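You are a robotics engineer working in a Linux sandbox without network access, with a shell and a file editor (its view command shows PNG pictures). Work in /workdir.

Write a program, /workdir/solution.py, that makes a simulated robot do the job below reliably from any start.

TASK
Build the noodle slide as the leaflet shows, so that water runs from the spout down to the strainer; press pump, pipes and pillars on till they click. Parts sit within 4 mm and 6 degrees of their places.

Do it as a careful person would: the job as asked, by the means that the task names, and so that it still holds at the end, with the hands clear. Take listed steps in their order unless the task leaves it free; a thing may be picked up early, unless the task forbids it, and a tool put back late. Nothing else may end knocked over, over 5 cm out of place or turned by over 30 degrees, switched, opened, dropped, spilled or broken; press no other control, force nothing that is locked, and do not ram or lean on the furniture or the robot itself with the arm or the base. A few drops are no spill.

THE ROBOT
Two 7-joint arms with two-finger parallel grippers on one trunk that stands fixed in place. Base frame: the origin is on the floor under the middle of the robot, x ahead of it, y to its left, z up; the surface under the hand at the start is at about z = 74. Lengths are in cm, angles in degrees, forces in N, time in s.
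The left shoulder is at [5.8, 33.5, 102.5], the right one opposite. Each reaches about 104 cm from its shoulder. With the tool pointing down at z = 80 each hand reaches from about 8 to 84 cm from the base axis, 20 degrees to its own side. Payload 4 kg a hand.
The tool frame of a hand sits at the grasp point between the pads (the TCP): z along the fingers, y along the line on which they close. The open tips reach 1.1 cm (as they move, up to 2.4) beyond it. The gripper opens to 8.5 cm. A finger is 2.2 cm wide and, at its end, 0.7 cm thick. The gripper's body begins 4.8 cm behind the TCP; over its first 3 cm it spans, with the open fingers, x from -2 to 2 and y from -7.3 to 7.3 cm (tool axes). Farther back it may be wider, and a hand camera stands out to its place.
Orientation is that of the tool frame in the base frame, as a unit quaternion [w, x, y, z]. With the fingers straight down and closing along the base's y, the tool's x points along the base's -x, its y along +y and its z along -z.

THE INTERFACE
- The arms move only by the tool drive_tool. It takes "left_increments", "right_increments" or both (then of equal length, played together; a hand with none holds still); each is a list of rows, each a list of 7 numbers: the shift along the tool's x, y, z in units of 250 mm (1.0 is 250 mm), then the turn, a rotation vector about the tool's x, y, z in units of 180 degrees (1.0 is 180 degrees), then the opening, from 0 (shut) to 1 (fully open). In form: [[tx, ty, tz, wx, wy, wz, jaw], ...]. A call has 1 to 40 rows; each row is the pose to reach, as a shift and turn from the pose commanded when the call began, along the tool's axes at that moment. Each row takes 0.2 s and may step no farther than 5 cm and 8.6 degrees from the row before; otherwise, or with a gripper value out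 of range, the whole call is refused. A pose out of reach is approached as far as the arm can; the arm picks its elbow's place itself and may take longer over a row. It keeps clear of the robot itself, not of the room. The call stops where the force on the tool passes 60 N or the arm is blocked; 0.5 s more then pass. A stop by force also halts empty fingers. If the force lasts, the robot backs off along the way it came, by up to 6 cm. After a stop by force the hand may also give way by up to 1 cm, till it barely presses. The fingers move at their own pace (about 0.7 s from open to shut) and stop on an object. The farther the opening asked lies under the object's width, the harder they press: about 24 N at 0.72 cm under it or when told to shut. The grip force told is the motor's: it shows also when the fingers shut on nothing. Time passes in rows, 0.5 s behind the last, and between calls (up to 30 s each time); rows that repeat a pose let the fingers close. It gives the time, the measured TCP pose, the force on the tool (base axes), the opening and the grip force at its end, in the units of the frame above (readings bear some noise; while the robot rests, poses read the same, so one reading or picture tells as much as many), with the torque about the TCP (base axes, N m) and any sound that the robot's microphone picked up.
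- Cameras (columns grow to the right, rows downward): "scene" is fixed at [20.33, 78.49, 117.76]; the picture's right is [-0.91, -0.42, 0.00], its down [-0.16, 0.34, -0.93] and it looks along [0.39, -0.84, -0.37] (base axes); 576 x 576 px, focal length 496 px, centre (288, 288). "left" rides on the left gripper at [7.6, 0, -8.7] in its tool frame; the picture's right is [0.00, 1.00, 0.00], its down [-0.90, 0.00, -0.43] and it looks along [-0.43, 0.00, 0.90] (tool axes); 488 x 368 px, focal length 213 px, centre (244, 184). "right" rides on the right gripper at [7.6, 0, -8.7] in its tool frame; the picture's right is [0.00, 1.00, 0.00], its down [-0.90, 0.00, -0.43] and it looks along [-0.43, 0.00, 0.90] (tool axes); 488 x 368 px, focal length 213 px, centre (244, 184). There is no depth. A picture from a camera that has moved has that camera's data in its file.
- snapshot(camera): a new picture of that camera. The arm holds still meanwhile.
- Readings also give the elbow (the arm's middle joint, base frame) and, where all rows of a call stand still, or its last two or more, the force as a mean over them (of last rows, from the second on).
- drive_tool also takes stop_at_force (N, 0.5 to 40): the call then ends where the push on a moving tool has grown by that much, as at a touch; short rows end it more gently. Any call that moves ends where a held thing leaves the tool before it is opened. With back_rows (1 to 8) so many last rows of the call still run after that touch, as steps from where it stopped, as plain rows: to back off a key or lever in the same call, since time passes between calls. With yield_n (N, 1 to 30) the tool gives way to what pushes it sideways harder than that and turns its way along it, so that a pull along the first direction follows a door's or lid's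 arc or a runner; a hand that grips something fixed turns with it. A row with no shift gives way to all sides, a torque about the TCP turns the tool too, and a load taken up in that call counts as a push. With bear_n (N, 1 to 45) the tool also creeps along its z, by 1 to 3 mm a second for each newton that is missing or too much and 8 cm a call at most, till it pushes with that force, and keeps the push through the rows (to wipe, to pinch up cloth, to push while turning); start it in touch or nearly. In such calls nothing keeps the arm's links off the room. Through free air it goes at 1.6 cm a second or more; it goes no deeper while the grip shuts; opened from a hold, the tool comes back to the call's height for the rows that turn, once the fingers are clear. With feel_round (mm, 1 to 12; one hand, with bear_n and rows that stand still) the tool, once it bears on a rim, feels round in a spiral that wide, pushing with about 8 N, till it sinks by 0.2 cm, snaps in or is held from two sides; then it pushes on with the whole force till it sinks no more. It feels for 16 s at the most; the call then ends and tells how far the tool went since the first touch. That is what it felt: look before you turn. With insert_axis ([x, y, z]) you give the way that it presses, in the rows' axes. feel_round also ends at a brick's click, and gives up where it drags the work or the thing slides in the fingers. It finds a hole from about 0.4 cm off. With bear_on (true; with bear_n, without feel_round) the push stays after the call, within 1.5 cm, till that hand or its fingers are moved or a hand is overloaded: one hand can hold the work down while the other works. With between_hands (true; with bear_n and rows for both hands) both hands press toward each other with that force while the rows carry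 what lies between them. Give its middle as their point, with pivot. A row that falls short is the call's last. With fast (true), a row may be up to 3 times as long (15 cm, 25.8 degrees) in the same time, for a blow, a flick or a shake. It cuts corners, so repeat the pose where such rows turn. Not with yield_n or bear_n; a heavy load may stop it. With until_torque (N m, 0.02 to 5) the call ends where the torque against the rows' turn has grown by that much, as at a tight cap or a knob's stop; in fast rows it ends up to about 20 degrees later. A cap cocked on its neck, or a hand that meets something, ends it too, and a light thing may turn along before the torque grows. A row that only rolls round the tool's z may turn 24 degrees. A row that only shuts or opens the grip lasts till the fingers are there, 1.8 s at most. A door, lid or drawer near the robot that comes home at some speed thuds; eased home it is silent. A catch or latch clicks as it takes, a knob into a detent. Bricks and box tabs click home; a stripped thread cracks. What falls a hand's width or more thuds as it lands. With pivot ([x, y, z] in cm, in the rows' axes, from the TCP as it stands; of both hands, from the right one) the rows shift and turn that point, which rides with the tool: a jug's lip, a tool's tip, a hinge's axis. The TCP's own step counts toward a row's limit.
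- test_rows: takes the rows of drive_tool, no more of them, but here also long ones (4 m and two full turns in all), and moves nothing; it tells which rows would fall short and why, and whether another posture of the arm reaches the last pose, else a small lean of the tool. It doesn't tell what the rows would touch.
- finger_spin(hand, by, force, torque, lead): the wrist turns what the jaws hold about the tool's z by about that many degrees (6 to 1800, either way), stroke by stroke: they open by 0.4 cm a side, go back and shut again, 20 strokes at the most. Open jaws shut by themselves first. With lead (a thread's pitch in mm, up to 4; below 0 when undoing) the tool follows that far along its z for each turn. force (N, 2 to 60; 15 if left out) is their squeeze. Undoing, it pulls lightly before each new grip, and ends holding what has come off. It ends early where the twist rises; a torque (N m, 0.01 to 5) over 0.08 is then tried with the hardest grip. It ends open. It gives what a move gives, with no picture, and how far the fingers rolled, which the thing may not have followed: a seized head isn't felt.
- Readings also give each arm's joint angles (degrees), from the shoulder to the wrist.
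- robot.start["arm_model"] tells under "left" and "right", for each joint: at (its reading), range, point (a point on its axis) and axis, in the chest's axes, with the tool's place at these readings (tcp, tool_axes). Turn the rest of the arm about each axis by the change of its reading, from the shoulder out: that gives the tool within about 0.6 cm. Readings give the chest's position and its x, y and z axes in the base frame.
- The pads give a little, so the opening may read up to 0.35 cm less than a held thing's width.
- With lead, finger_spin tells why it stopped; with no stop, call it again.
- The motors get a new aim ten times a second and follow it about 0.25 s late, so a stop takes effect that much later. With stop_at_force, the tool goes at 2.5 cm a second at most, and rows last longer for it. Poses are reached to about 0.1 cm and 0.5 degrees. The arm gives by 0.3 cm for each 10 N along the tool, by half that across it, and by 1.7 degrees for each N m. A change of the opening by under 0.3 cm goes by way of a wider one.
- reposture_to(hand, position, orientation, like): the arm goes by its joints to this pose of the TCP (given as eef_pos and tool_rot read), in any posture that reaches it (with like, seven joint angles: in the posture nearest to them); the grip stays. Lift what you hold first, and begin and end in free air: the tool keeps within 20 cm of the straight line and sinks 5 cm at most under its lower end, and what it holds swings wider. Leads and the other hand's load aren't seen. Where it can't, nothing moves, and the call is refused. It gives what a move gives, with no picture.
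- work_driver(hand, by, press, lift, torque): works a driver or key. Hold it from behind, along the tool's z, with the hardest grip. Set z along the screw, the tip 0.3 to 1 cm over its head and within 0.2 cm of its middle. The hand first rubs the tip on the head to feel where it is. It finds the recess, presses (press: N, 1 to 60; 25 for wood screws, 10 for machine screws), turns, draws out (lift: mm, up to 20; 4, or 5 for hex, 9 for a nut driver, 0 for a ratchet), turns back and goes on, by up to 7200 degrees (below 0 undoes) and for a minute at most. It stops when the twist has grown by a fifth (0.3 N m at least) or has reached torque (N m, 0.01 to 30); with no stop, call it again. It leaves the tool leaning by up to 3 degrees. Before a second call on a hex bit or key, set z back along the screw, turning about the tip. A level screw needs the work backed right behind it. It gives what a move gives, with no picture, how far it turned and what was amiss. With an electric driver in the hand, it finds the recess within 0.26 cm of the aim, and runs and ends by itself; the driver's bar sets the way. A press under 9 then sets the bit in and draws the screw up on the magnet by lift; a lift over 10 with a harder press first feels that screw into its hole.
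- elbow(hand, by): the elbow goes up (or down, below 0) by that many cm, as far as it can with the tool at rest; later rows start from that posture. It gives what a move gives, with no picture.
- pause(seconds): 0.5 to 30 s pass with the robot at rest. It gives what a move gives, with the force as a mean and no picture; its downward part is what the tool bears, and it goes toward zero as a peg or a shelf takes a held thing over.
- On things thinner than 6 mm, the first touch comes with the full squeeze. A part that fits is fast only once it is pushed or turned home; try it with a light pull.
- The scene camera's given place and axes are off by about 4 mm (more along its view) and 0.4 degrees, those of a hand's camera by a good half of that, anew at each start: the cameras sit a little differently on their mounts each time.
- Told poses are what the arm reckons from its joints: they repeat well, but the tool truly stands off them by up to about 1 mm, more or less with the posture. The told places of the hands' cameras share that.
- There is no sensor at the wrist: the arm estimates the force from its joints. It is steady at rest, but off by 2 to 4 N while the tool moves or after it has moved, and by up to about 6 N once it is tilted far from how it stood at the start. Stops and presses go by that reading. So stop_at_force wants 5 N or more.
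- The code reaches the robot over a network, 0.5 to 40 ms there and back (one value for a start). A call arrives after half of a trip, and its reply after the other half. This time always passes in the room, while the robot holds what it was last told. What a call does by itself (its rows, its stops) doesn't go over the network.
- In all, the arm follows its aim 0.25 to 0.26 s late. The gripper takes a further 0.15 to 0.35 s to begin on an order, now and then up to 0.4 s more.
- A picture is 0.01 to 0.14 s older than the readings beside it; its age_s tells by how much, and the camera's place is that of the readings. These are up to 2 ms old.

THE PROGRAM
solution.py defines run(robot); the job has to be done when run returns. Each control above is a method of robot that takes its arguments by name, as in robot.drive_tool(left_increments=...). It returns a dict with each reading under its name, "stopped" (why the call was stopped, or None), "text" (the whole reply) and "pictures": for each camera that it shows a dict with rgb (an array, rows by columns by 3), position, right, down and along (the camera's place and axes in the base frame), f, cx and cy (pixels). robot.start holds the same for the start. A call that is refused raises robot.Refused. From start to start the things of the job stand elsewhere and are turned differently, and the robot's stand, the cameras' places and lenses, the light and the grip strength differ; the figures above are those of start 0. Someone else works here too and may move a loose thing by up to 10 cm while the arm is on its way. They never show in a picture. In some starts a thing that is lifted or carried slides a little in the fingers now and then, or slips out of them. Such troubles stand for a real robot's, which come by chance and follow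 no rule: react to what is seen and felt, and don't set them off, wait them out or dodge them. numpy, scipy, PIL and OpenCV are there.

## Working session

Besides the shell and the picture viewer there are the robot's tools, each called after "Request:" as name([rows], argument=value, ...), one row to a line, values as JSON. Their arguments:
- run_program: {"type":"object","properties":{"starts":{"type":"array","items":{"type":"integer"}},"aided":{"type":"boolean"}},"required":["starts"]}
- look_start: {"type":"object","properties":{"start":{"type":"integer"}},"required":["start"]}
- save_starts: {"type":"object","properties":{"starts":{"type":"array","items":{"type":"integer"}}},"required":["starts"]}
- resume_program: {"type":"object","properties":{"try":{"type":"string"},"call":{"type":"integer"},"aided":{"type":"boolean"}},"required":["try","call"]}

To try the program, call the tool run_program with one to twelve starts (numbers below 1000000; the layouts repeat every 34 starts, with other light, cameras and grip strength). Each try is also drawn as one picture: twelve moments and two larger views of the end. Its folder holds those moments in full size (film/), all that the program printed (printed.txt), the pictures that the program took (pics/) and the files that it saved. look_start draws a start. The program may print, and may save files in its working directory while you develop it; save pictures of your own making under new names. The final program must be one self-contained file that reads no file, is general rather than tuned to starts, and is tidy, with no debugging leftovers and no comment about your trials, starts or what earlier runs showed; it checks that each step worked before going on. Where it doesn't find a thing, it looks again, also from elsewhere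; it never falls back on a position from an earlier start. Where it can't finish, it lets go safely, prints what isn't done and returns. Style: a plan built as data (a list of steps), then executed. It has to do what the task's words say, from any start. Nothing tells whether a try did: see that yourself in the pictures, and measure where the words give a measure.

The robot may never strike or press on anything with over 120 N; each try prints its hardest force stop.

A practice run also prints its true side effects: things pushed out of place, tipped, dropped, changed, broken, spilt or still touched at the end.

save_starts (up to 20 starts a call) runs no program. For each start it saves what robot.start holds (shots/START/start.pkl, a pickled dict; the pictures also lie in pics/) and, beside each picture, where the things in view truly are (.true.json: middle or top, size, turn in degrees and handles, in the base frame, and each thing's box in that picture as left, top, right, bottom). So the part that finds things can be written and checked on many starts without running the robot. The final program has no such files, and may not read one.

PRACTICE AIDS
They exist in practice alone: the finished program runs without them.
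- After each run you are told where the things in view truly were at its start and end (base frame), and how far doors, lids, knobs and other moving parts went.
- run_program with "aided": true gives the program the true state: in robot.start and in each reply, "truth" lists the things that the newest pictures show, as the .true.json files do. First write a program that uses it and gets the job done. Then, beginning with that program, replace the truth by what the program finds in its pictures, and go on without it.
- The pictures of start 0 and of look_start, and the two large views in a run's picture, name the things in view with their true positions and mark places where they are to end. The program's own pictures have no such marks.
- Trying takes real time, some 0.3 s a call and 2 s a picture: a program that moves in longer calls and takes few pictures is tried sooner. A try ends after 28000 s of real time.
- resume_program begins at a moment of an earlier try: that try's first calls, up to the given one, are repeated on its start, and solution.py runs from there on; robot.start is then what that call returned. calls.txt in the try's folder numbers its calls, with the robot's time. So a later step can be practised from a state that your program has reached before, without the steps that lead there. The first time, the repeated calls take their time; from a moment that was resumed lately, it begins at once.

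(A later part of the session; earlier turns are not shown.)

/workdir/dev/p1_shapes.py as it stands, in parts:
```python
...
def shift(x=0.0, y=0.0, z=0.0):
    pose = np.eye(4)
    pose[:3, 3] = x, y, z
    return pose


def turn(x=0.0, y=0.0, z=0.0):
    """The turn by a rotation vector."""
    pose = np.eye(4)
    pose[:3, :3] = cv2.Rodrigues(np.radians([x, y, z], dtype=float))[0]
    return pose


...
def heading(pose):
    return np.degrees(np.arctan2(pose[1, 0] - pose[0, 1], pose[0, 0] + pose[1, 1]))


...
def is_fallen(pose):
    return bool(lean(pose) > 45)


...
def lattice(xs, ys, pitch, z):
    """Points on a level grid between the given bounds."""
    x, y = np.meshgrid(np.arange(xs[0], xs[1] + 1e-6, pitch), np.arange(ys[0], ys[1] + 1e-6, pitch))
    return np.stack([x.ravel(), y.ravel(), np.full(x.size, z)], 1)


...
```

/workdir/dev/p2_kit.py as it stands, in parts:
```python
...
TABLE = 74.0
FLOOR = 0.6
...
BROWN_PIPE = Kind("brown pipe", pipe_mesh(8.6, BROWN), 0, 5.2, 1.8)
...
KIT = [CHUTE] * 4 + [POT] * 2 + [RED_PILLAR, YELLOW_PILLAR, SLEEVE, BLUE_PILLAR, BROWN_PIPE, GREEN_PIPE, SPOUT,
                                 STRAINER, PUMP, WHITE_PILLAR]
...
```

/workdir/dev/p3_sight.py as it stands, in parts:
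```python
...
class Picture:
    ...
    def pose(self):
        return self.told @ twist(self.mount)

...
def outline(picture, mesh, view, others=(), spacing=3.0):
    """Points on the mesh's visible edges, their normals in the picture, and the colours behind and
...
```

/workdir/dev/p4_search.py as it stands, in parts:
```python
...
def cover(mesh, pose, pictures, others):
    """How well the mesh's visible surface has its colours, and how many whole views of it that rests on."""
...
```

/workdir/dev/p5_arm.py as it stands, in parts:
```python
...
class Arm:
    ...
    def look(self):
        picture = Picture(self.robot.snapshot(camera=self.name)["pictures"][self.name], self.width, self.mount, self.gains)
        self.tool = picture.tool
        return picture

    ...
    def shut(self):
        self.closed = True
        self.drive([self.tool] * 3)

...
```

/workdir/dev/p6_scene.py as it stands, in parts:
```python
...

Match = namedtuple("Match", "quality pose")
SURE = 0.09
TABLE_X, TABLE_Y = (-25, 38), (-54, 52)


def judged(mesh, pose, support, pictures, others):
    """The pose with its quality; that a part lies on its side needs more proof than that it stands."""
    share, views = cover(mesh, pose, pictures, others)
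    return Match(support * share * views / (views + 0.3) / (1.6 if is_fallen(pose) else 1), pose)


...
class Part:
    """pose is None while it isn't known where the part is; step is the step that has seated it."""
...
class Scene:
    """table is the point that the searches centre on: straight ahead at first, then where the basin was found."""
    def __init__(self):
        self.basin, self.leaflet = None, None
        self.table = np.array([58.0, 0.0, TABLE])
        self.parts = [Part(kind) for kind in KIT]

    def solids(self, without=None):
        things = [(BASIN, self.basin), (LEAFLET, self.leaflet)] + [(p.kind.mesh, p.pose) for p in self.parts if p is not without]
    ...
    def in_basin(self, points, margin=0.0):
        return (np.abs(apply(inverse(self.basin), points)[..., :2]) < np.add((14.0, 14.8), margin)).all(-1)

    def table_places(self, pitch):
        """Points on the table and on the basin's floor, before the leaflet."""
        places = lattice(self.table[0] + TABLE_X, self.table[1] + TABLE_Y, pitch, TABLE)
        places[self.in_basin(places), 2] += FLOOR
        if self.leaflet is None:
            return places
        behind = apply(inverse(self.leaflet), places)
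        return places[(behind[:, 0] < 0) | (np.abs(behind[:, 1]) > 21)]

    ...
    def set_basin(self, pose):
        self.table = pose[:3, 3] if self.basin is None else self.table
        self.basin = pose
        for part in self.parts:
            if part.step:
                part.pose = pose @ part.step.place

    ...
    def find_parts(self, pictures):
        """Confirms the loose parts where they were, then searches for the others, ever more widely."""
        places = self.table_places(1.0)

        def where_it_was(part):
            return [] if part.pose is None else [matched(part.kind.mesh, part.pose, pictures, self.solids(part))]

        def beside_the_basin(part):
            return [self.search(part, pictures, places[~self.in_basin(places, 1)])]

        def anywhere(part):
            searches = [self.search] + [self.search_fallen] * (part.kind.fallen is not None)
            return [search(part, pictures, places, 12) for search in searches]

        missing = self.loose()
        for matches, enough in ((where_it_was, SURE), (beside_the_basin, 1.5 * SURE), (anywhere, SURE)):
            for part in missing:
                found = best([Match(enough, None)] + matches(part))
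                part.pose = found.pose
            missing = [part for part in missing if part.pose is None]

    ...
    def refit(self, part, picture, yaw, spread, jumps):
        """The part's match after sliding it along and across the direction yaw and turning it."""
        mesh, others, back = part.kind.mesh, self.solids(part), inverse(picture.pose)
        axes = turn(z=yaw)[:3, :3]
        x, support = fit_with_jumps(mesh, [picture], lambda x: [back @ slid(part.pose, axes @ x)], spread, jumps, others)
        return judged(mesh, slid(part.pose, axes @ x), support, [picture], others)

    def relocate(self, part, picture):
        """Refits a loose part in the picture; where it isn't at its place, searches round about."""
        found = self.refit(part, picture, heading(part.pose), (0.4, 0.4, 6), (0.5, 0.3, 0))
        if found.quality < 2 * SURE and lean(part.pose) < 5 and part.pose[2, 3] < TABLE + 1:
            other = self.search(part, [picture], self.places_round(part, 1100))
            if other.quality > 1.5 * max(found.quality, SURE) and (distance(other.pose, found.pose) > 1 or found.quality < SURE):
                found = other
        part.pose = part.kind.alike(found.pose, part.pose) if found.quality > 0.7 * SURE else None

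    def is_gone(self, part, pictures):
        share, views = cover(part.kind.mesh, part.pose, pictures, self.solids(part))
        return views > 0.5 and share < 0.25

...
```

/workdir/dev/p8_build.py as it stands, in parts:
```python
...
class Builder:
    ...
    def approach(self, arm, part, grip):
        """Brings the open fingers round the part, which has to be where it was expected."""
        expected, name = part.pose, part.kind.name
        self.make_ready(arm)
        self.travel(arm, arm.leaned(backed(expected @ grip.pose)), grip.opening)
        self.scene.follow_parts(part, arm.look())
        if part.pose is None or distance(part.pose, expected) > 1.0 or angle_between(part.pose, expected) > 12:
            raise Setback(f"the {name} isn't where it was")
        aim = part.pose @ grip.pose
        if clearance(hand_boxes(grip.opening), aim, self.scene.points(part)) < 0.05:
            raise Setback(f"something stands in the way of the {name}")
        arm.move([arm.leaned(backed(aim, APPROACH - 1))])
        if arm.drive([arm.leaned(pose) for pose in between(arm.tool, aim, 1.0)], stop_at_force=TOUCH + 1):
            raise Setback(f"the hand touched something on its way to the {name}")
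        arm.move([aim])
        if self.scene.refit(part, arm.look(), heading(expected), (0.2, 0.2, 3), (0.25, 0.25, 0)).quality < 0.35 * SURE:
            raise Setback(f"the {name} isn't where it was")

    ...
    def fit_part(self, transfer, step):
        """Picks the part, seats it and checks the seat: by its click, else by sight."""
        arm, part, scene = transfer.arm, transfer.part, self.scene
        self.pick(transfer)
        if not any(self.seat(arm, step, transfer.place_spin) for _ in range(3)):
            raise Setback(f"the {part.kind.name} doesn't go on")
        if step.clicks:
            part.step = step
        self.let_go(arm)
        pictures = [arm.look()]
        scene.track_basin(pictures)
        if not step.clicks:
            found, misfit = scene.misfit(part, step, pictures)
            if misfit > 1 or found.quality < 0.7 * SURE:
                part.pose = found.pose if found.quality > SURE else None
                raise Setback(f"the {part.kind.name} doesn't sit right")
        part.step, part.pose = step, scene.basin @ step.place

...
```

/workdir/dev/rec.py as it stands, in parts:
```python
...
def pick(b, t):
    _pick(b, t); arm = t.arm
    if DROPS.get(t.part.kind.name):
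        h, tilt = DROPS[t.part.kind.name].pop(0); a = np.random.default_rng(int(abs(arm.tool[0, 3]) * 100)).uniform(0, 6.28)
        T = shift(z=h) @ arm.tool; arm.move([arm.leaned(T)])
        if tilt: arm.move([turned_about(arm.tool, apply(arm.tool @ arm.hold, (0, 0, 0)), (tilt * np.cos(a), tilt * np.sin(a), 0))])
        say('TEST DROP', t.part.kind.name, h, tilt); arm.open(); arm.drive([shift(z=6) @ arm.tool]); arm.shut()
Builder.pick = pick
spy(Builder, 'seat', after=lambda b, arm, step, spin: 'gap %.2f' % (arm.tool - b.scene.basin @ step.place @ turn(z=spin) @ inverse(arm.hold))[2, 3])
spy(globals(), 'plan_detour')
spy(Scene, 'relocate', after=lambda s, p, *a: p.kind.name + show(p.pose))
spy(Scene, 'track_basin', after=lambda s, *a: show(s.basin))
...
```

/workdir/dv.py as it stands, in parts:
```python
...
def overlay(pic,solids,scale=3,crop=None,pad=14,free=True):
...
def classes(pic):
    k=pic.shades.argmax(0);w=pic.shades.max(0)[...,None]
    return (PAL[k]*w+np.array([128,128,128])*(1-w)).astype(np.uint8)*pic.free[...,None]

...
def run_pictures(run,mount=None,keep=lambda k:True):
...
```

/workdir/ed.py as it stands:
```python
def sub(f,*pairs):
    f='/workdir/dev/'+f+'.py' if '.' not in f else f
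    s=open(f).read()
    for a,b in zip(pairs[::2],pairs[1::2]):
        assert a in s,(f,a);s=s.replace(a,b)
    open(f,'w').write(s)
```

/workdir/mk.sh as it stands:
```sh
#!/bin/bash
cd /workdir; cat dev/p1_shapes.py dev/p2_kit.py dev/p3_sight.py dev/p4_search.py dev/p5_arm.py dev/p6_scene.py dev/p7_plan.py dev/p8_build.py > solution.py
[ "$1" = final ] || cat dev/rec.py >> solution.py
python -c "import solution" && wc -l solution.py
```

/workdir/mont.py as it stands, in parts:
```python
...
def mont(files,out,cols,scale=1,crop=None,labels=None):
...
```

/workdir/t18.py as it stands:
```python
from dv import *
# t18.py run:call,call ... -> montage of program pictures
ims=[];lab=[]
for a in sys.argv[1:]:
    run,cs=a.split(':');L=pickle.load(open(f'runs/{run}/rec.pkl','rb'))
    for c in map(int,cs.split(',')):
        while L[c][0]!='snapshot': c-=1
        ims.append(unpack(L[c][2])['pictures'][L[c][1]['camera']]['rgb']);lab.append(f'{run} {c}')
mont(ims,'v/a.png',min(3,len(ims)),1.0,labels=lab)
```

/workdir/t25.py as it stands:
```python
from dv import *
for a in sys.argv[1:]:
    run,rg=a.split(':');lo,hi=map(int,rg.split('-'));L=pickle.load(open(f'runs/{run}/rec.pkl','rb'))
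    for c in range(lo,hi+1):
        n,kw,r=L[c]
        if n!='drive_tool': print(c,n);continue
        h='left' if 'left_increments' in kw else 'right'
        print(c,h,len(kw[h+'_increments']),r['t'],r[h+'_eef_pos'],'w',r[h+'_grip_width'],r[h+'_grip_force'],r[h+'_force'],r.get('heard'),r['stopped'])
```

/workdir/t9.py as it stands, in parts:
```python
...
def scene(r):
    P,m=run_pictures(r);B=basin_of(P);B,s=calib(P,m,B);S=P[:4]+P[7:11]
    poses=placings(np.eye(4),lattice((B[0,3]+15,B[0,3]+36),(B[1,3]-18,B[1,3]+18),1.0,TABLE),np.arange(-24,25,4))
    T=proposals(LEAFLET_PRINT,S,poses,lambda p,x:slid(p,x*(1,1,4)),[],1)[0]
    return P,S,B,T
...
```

```bash
cd /workdir; cat > t35.py <<'E'
from dv import *
P,mount=run_pictures('020_start10',keep=lambda k:k in (782,808) or 761<k<780)
T=shift(73.99,-37.7,75.47)@turn(z=-144.1)@turn(y=94.5)
print(BROWN_PIPE.fallen)
ims=[]
sc=Scene();sc.set_basin(shift(51.3,-3.3,74));part=[p for p in sc.parts if p.kind is BROWN_PIPE][0]
for p in P:
    part.pose=T
    m=sc.refit(part,p,heading(T),(0.4,0.4,6),(0.5,0.3,0));c=cover(BROWN_PIPE.mesh,m.pose,[p],[])
    print(p.call,p.hand,m.quality,c,m.pose[:3,3],heading(m.pose))
    if p.call>780 or c[1]>.5: ims+= [overlay(p,[(BROWN_PIPE.mesh,m.pose)],3,True,25)]
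ims.append(P[-1].rgb.astype(np.uint8));ims.append(classes(P[-1]))
mont(ims,'v/a.png',4,1.0)
E
python t35.py; cat mont.py
```

```text
[[-0.0784591   0.          0.99691733 -4.28674454]
 [ 0.          1.          0.          0.        ]
 [-0.99691733  0.         -0.0784591   1.469977  ]
 [ 0.          0.          0.          1.        ]]
764 left 0.0 (np.float64(0.05000000000000003), np.float64(0.0)) [ 73.99 -37.7   75.47] -144.1
766 left 0.0 (np.float64(0.05000000000000003), np.float64(0.0)) [ 73.99 -37.7   75.47] -144.1
768 left 0.2786049138566959 (np.float64(0.9735630989861244), np.float64(0.9999999872792296)) [ 73.99498652 -37.8236459   75.47      ] -144.3176412968188
770 left 0.21287289924586622 (np.float64(0.971873757331934), np.float64(0.6295696886621509)) [ 73.98665849 -37.78360459  75.47      ] -145.29915862752685
773 right 0.28025028285307046 (np.float64(0.8747369246283087), np.float64(0.9999999877301871)) [ 74.05084969 -37.66343024  75.47      ] -143.89101173924337
775 right 0.32922272029037525 (np.float64(0.9735006764594537), np.float64(0.9999999881502261)) [ 74.00840638 -37.67264486  75.47      ] -144.1382678180158
777 right 0.3117868999495896 (np.float64(0.9715385598681878), np.float64(0.9999999874811825)) [ 73.97882544 -37.60354158  75.47      ] -144.09687027958054
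779 right 0.2778853964258742 (np.float64(0.9426276940335726), np.float64(0.9999999874597264)) [ 73.99782259 -37.70094938  75.47      ] -144.27556198662057
782 right 0.03133503639210305 (np.float64(0.23273165821930739), np.float64(0.9999999799375703)) [ 73.86908528 -37.72106755  75.47      ] -144.24069333853478
808 right 0.031967245557050286 (np.float64(0.23070191798194112), np.float64(0.9999999797308949)) [ 73.78108645 -37.70163149  75.47      ] -144.36320189150535
import sys
from PIL import Image, ImageDraw
def mont(files,out,cols,scale=1,crop=None,labels=None):
    ims=[Image.open(f).convert('RGB') if isinstance(f,str) else Image.fromarray(f) for f in files]
    if crop: ims=[i.crop(crop) for i in ims]
    ims=[i.resize((int(i.width*scale),int(i.height*scale)),Image.LANCZOS) for i in ims]
    w=max(i.width for i in ims);h=max(i.height for i in ims)
    rows=(len(ims)+cols-1)//cols
    M=Image.new('RGB',(w*cols,h*rows))
    for k,i in enumerate(ims):
        if labels: ImageDraw.Draw(i).text((3,3),str(labels[k]),fill=(255,0,255))
        M.paste(i,((k%cols)*w,(k//cols)*h))
    M.save(out)
```

View /workdir/v/a.png

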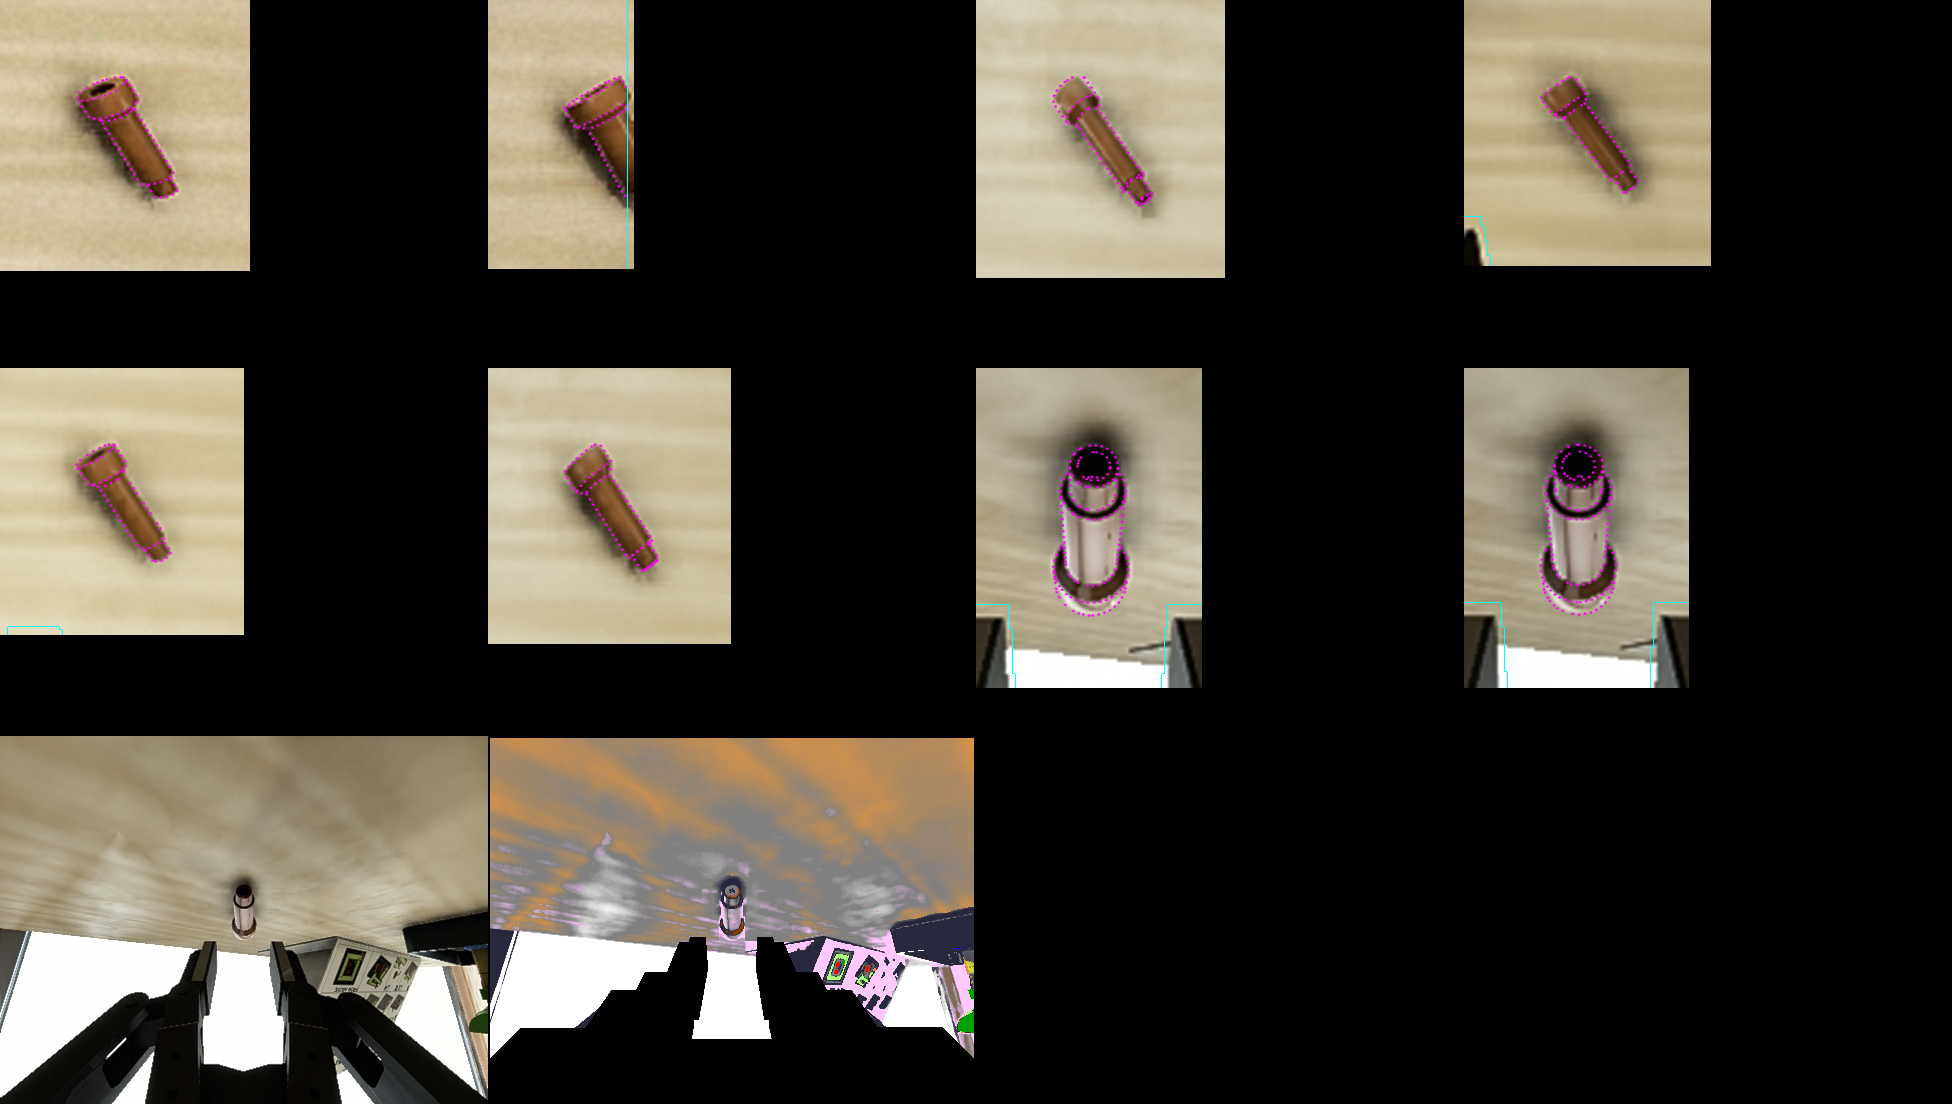

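```bash
cd /workdir; python - <<'E'
from ed import sub
sub('p6_scene','''Match = namedtuple("Match", "quality pose")
SURE = 0.09
TABLE_X, TABLE_Y = (-25, 38), (-54, 52)
''','''SURE, SURE_EDGES = 0.09, 0.28
TABLE_X, TABLE_Y = (-25, 38), (-54, 52)


class Match(namedtuple("Match", "quality edges pose")):
    """How well a pose agrees with the pictures: in all, and by its edges alone."""

    def confirms(self, level):
        """Whether an expected part is there; glare can hide its colour, but not its outline."""
        return self.quality > level * SURE or self.edges > level * SURE_EDGES
''',
'''(1.6 if is_fallen(pose) else 1), pose)''','''(1.6 if is_fallen(pose) else 1), support, pose)''',
'''Match(enough, None)''','''Match(enough, 0, None)''',
'''if found.quality > 0.7 * SURE else None''','''if found.confirms(0.7) else None''',
'''        self.parts = [Part(kind) for kind in KIT]
''','''        self.parts = [Part(kind) for kind in KIT]
        self.empty_spots = []
''',
'''        """Points on the table and on the basin's floor, before the leaflet."""
        places = lattice(self.table[0] + TABLE_X, self.table[1] + TABLE_Y, pitch, TABLE)
        places[self.in_basin(places), 2] += FLOOR
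''','''        """Points on the table and on the basin's floor, before the leaflet, where a part may be."""
        places = lattice(self.table[0] + TABLE_X, self.table[1] + TABLE_Y, pitch, TABLE)
        places[self.in_basin(places), 2] += FLOOR
        for spot in self.empty_spots:
            places = places[np.linalg.norm(places - spot, axis=1) > 2.5]
''',
'''    def is_gone(self, part, pictures):''','''    def rule_out(self, part):
        """The fingers have found nothing where the part seemed to be."""
        self.empty_spots.append(part.pose[:3, 3])
        part.pose = None

    def is_gone(self, part, pictures):''')
sub('p8_build','''        if self.scene.refit(part, arm.look(), heading(expected), (0.2, 0.2, 3), (0.25, 0.25, 0)).quality < 0.35 * SURE:
''','''        if not self.scene.refit(part, arm.look(), heading(expected), (0.2, 0.2, 3), (0.25, 0.25, 0)).confirms(0.35):
''','''        arm.shut()
        if abs(arm.width - kind.width) > 0.5:
''','''        arm.shut()
        if arm.width < kind.width - 1.5:
            self.scene.rule_out(part)
        if abs(arm.width - kind.width) > 0.5:
''','''            if misfit > 1 or found.quality < 0.7 * SURE:''','''            if misfit > 1 or not found.confirms(0.7):''')
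E
./mk.sh; python t25.py 020_start39:467-471 | cut -c1-250;  python t25.py 020_start39:434-440 | cut -c1-250; python t18.py 020_start39:436,441,461,466
```

```text
1546 solution.py
467 right 1 802.1 [58.37, 5.82, 77.53] w 4.74 0.2 [-0.3, 0.1, 0.6] None None
468 snapshot
469 right 3 804.0 [58.16, 5.81, 77.53] w 1.41 25.9 [-3.6, -1.3, 2.4] None None
470 right 3 805.7 [58.38, 5.83, 77.5] w 4.66 0.0 [-0.2, 0.2, 0.1] None None
471 right 5 807.4 [58.36, 5.82, 84.55] w 4.66 0.1 [0.3, 0.7, -0.1] None None
434 snapshot
435 right 3 746.3 [38.08, -46.64, 76.93] w 3.18 25.9 [1.8, -0.6, 1.6] None None
436 snapshot
437 right 1 747.1 [38.08, -46.63, 80.9] w 3.18 6.3 [0.1, -0.6, -0.2] None None
438 right 3 748.6 [38.07, -46.62, 80.88] w 4.66 0.0 [0.2, -0.9, 0.6] thud None
439 right 2 749.7 [38.14, -46.56, 86.94] w 4.66 0.1 [0.9, -0.9, -0.7] None None
440 right 3 751.6 [38.13, -46.56, 86.9] w 0.0 19.3 [1.1, -0.6, 0.5] None None
```

View /workdir/runs/020_start39/film.png

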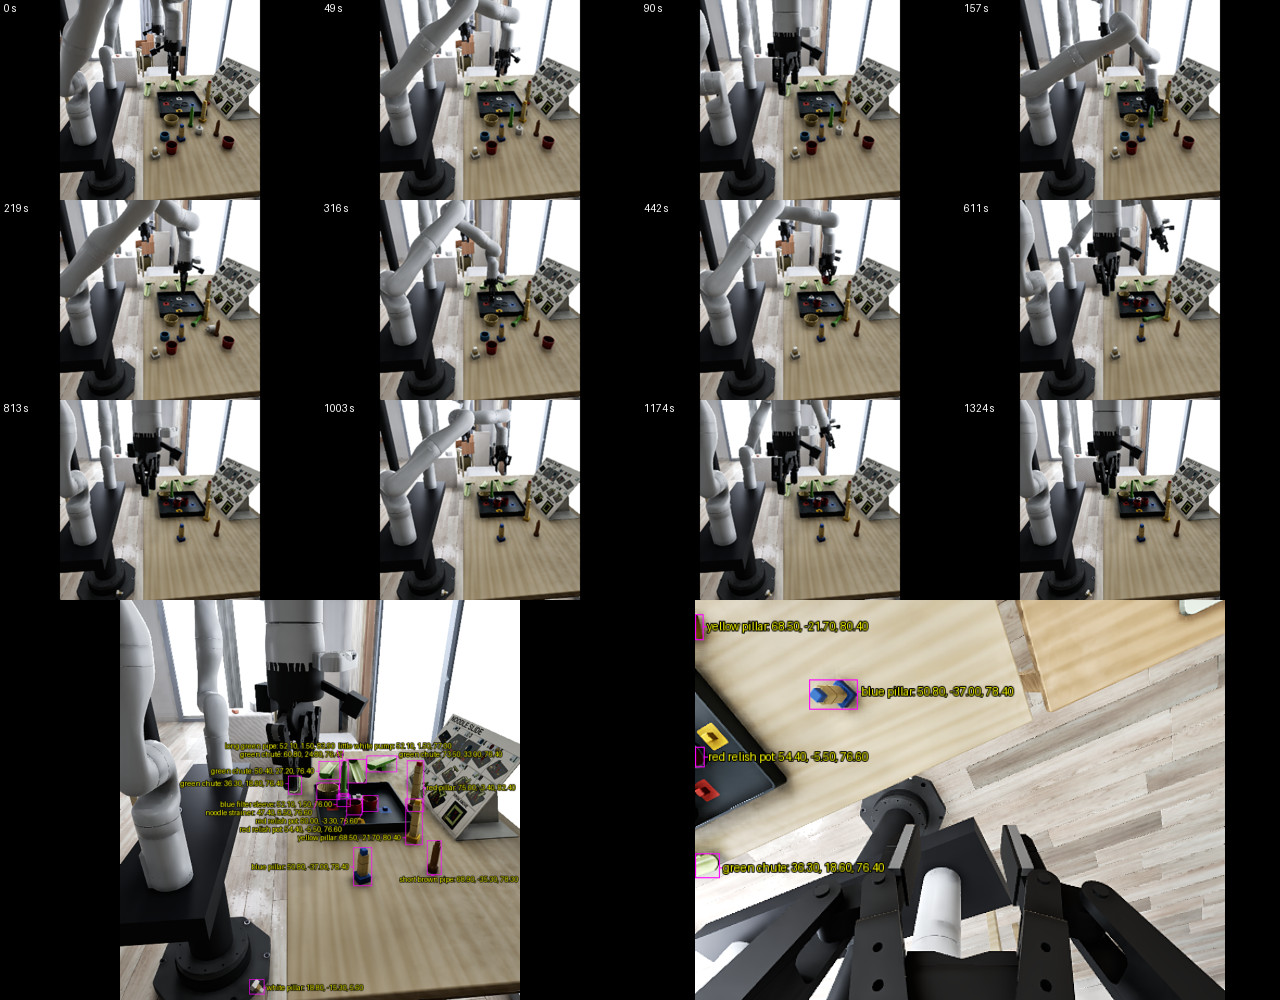

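```bash
cd /workdir; sed -i "s/^DROPS = .*/DROPS = {}/" dev/rec.py; ./mk.sh
```

```text
1546 solution.py
```

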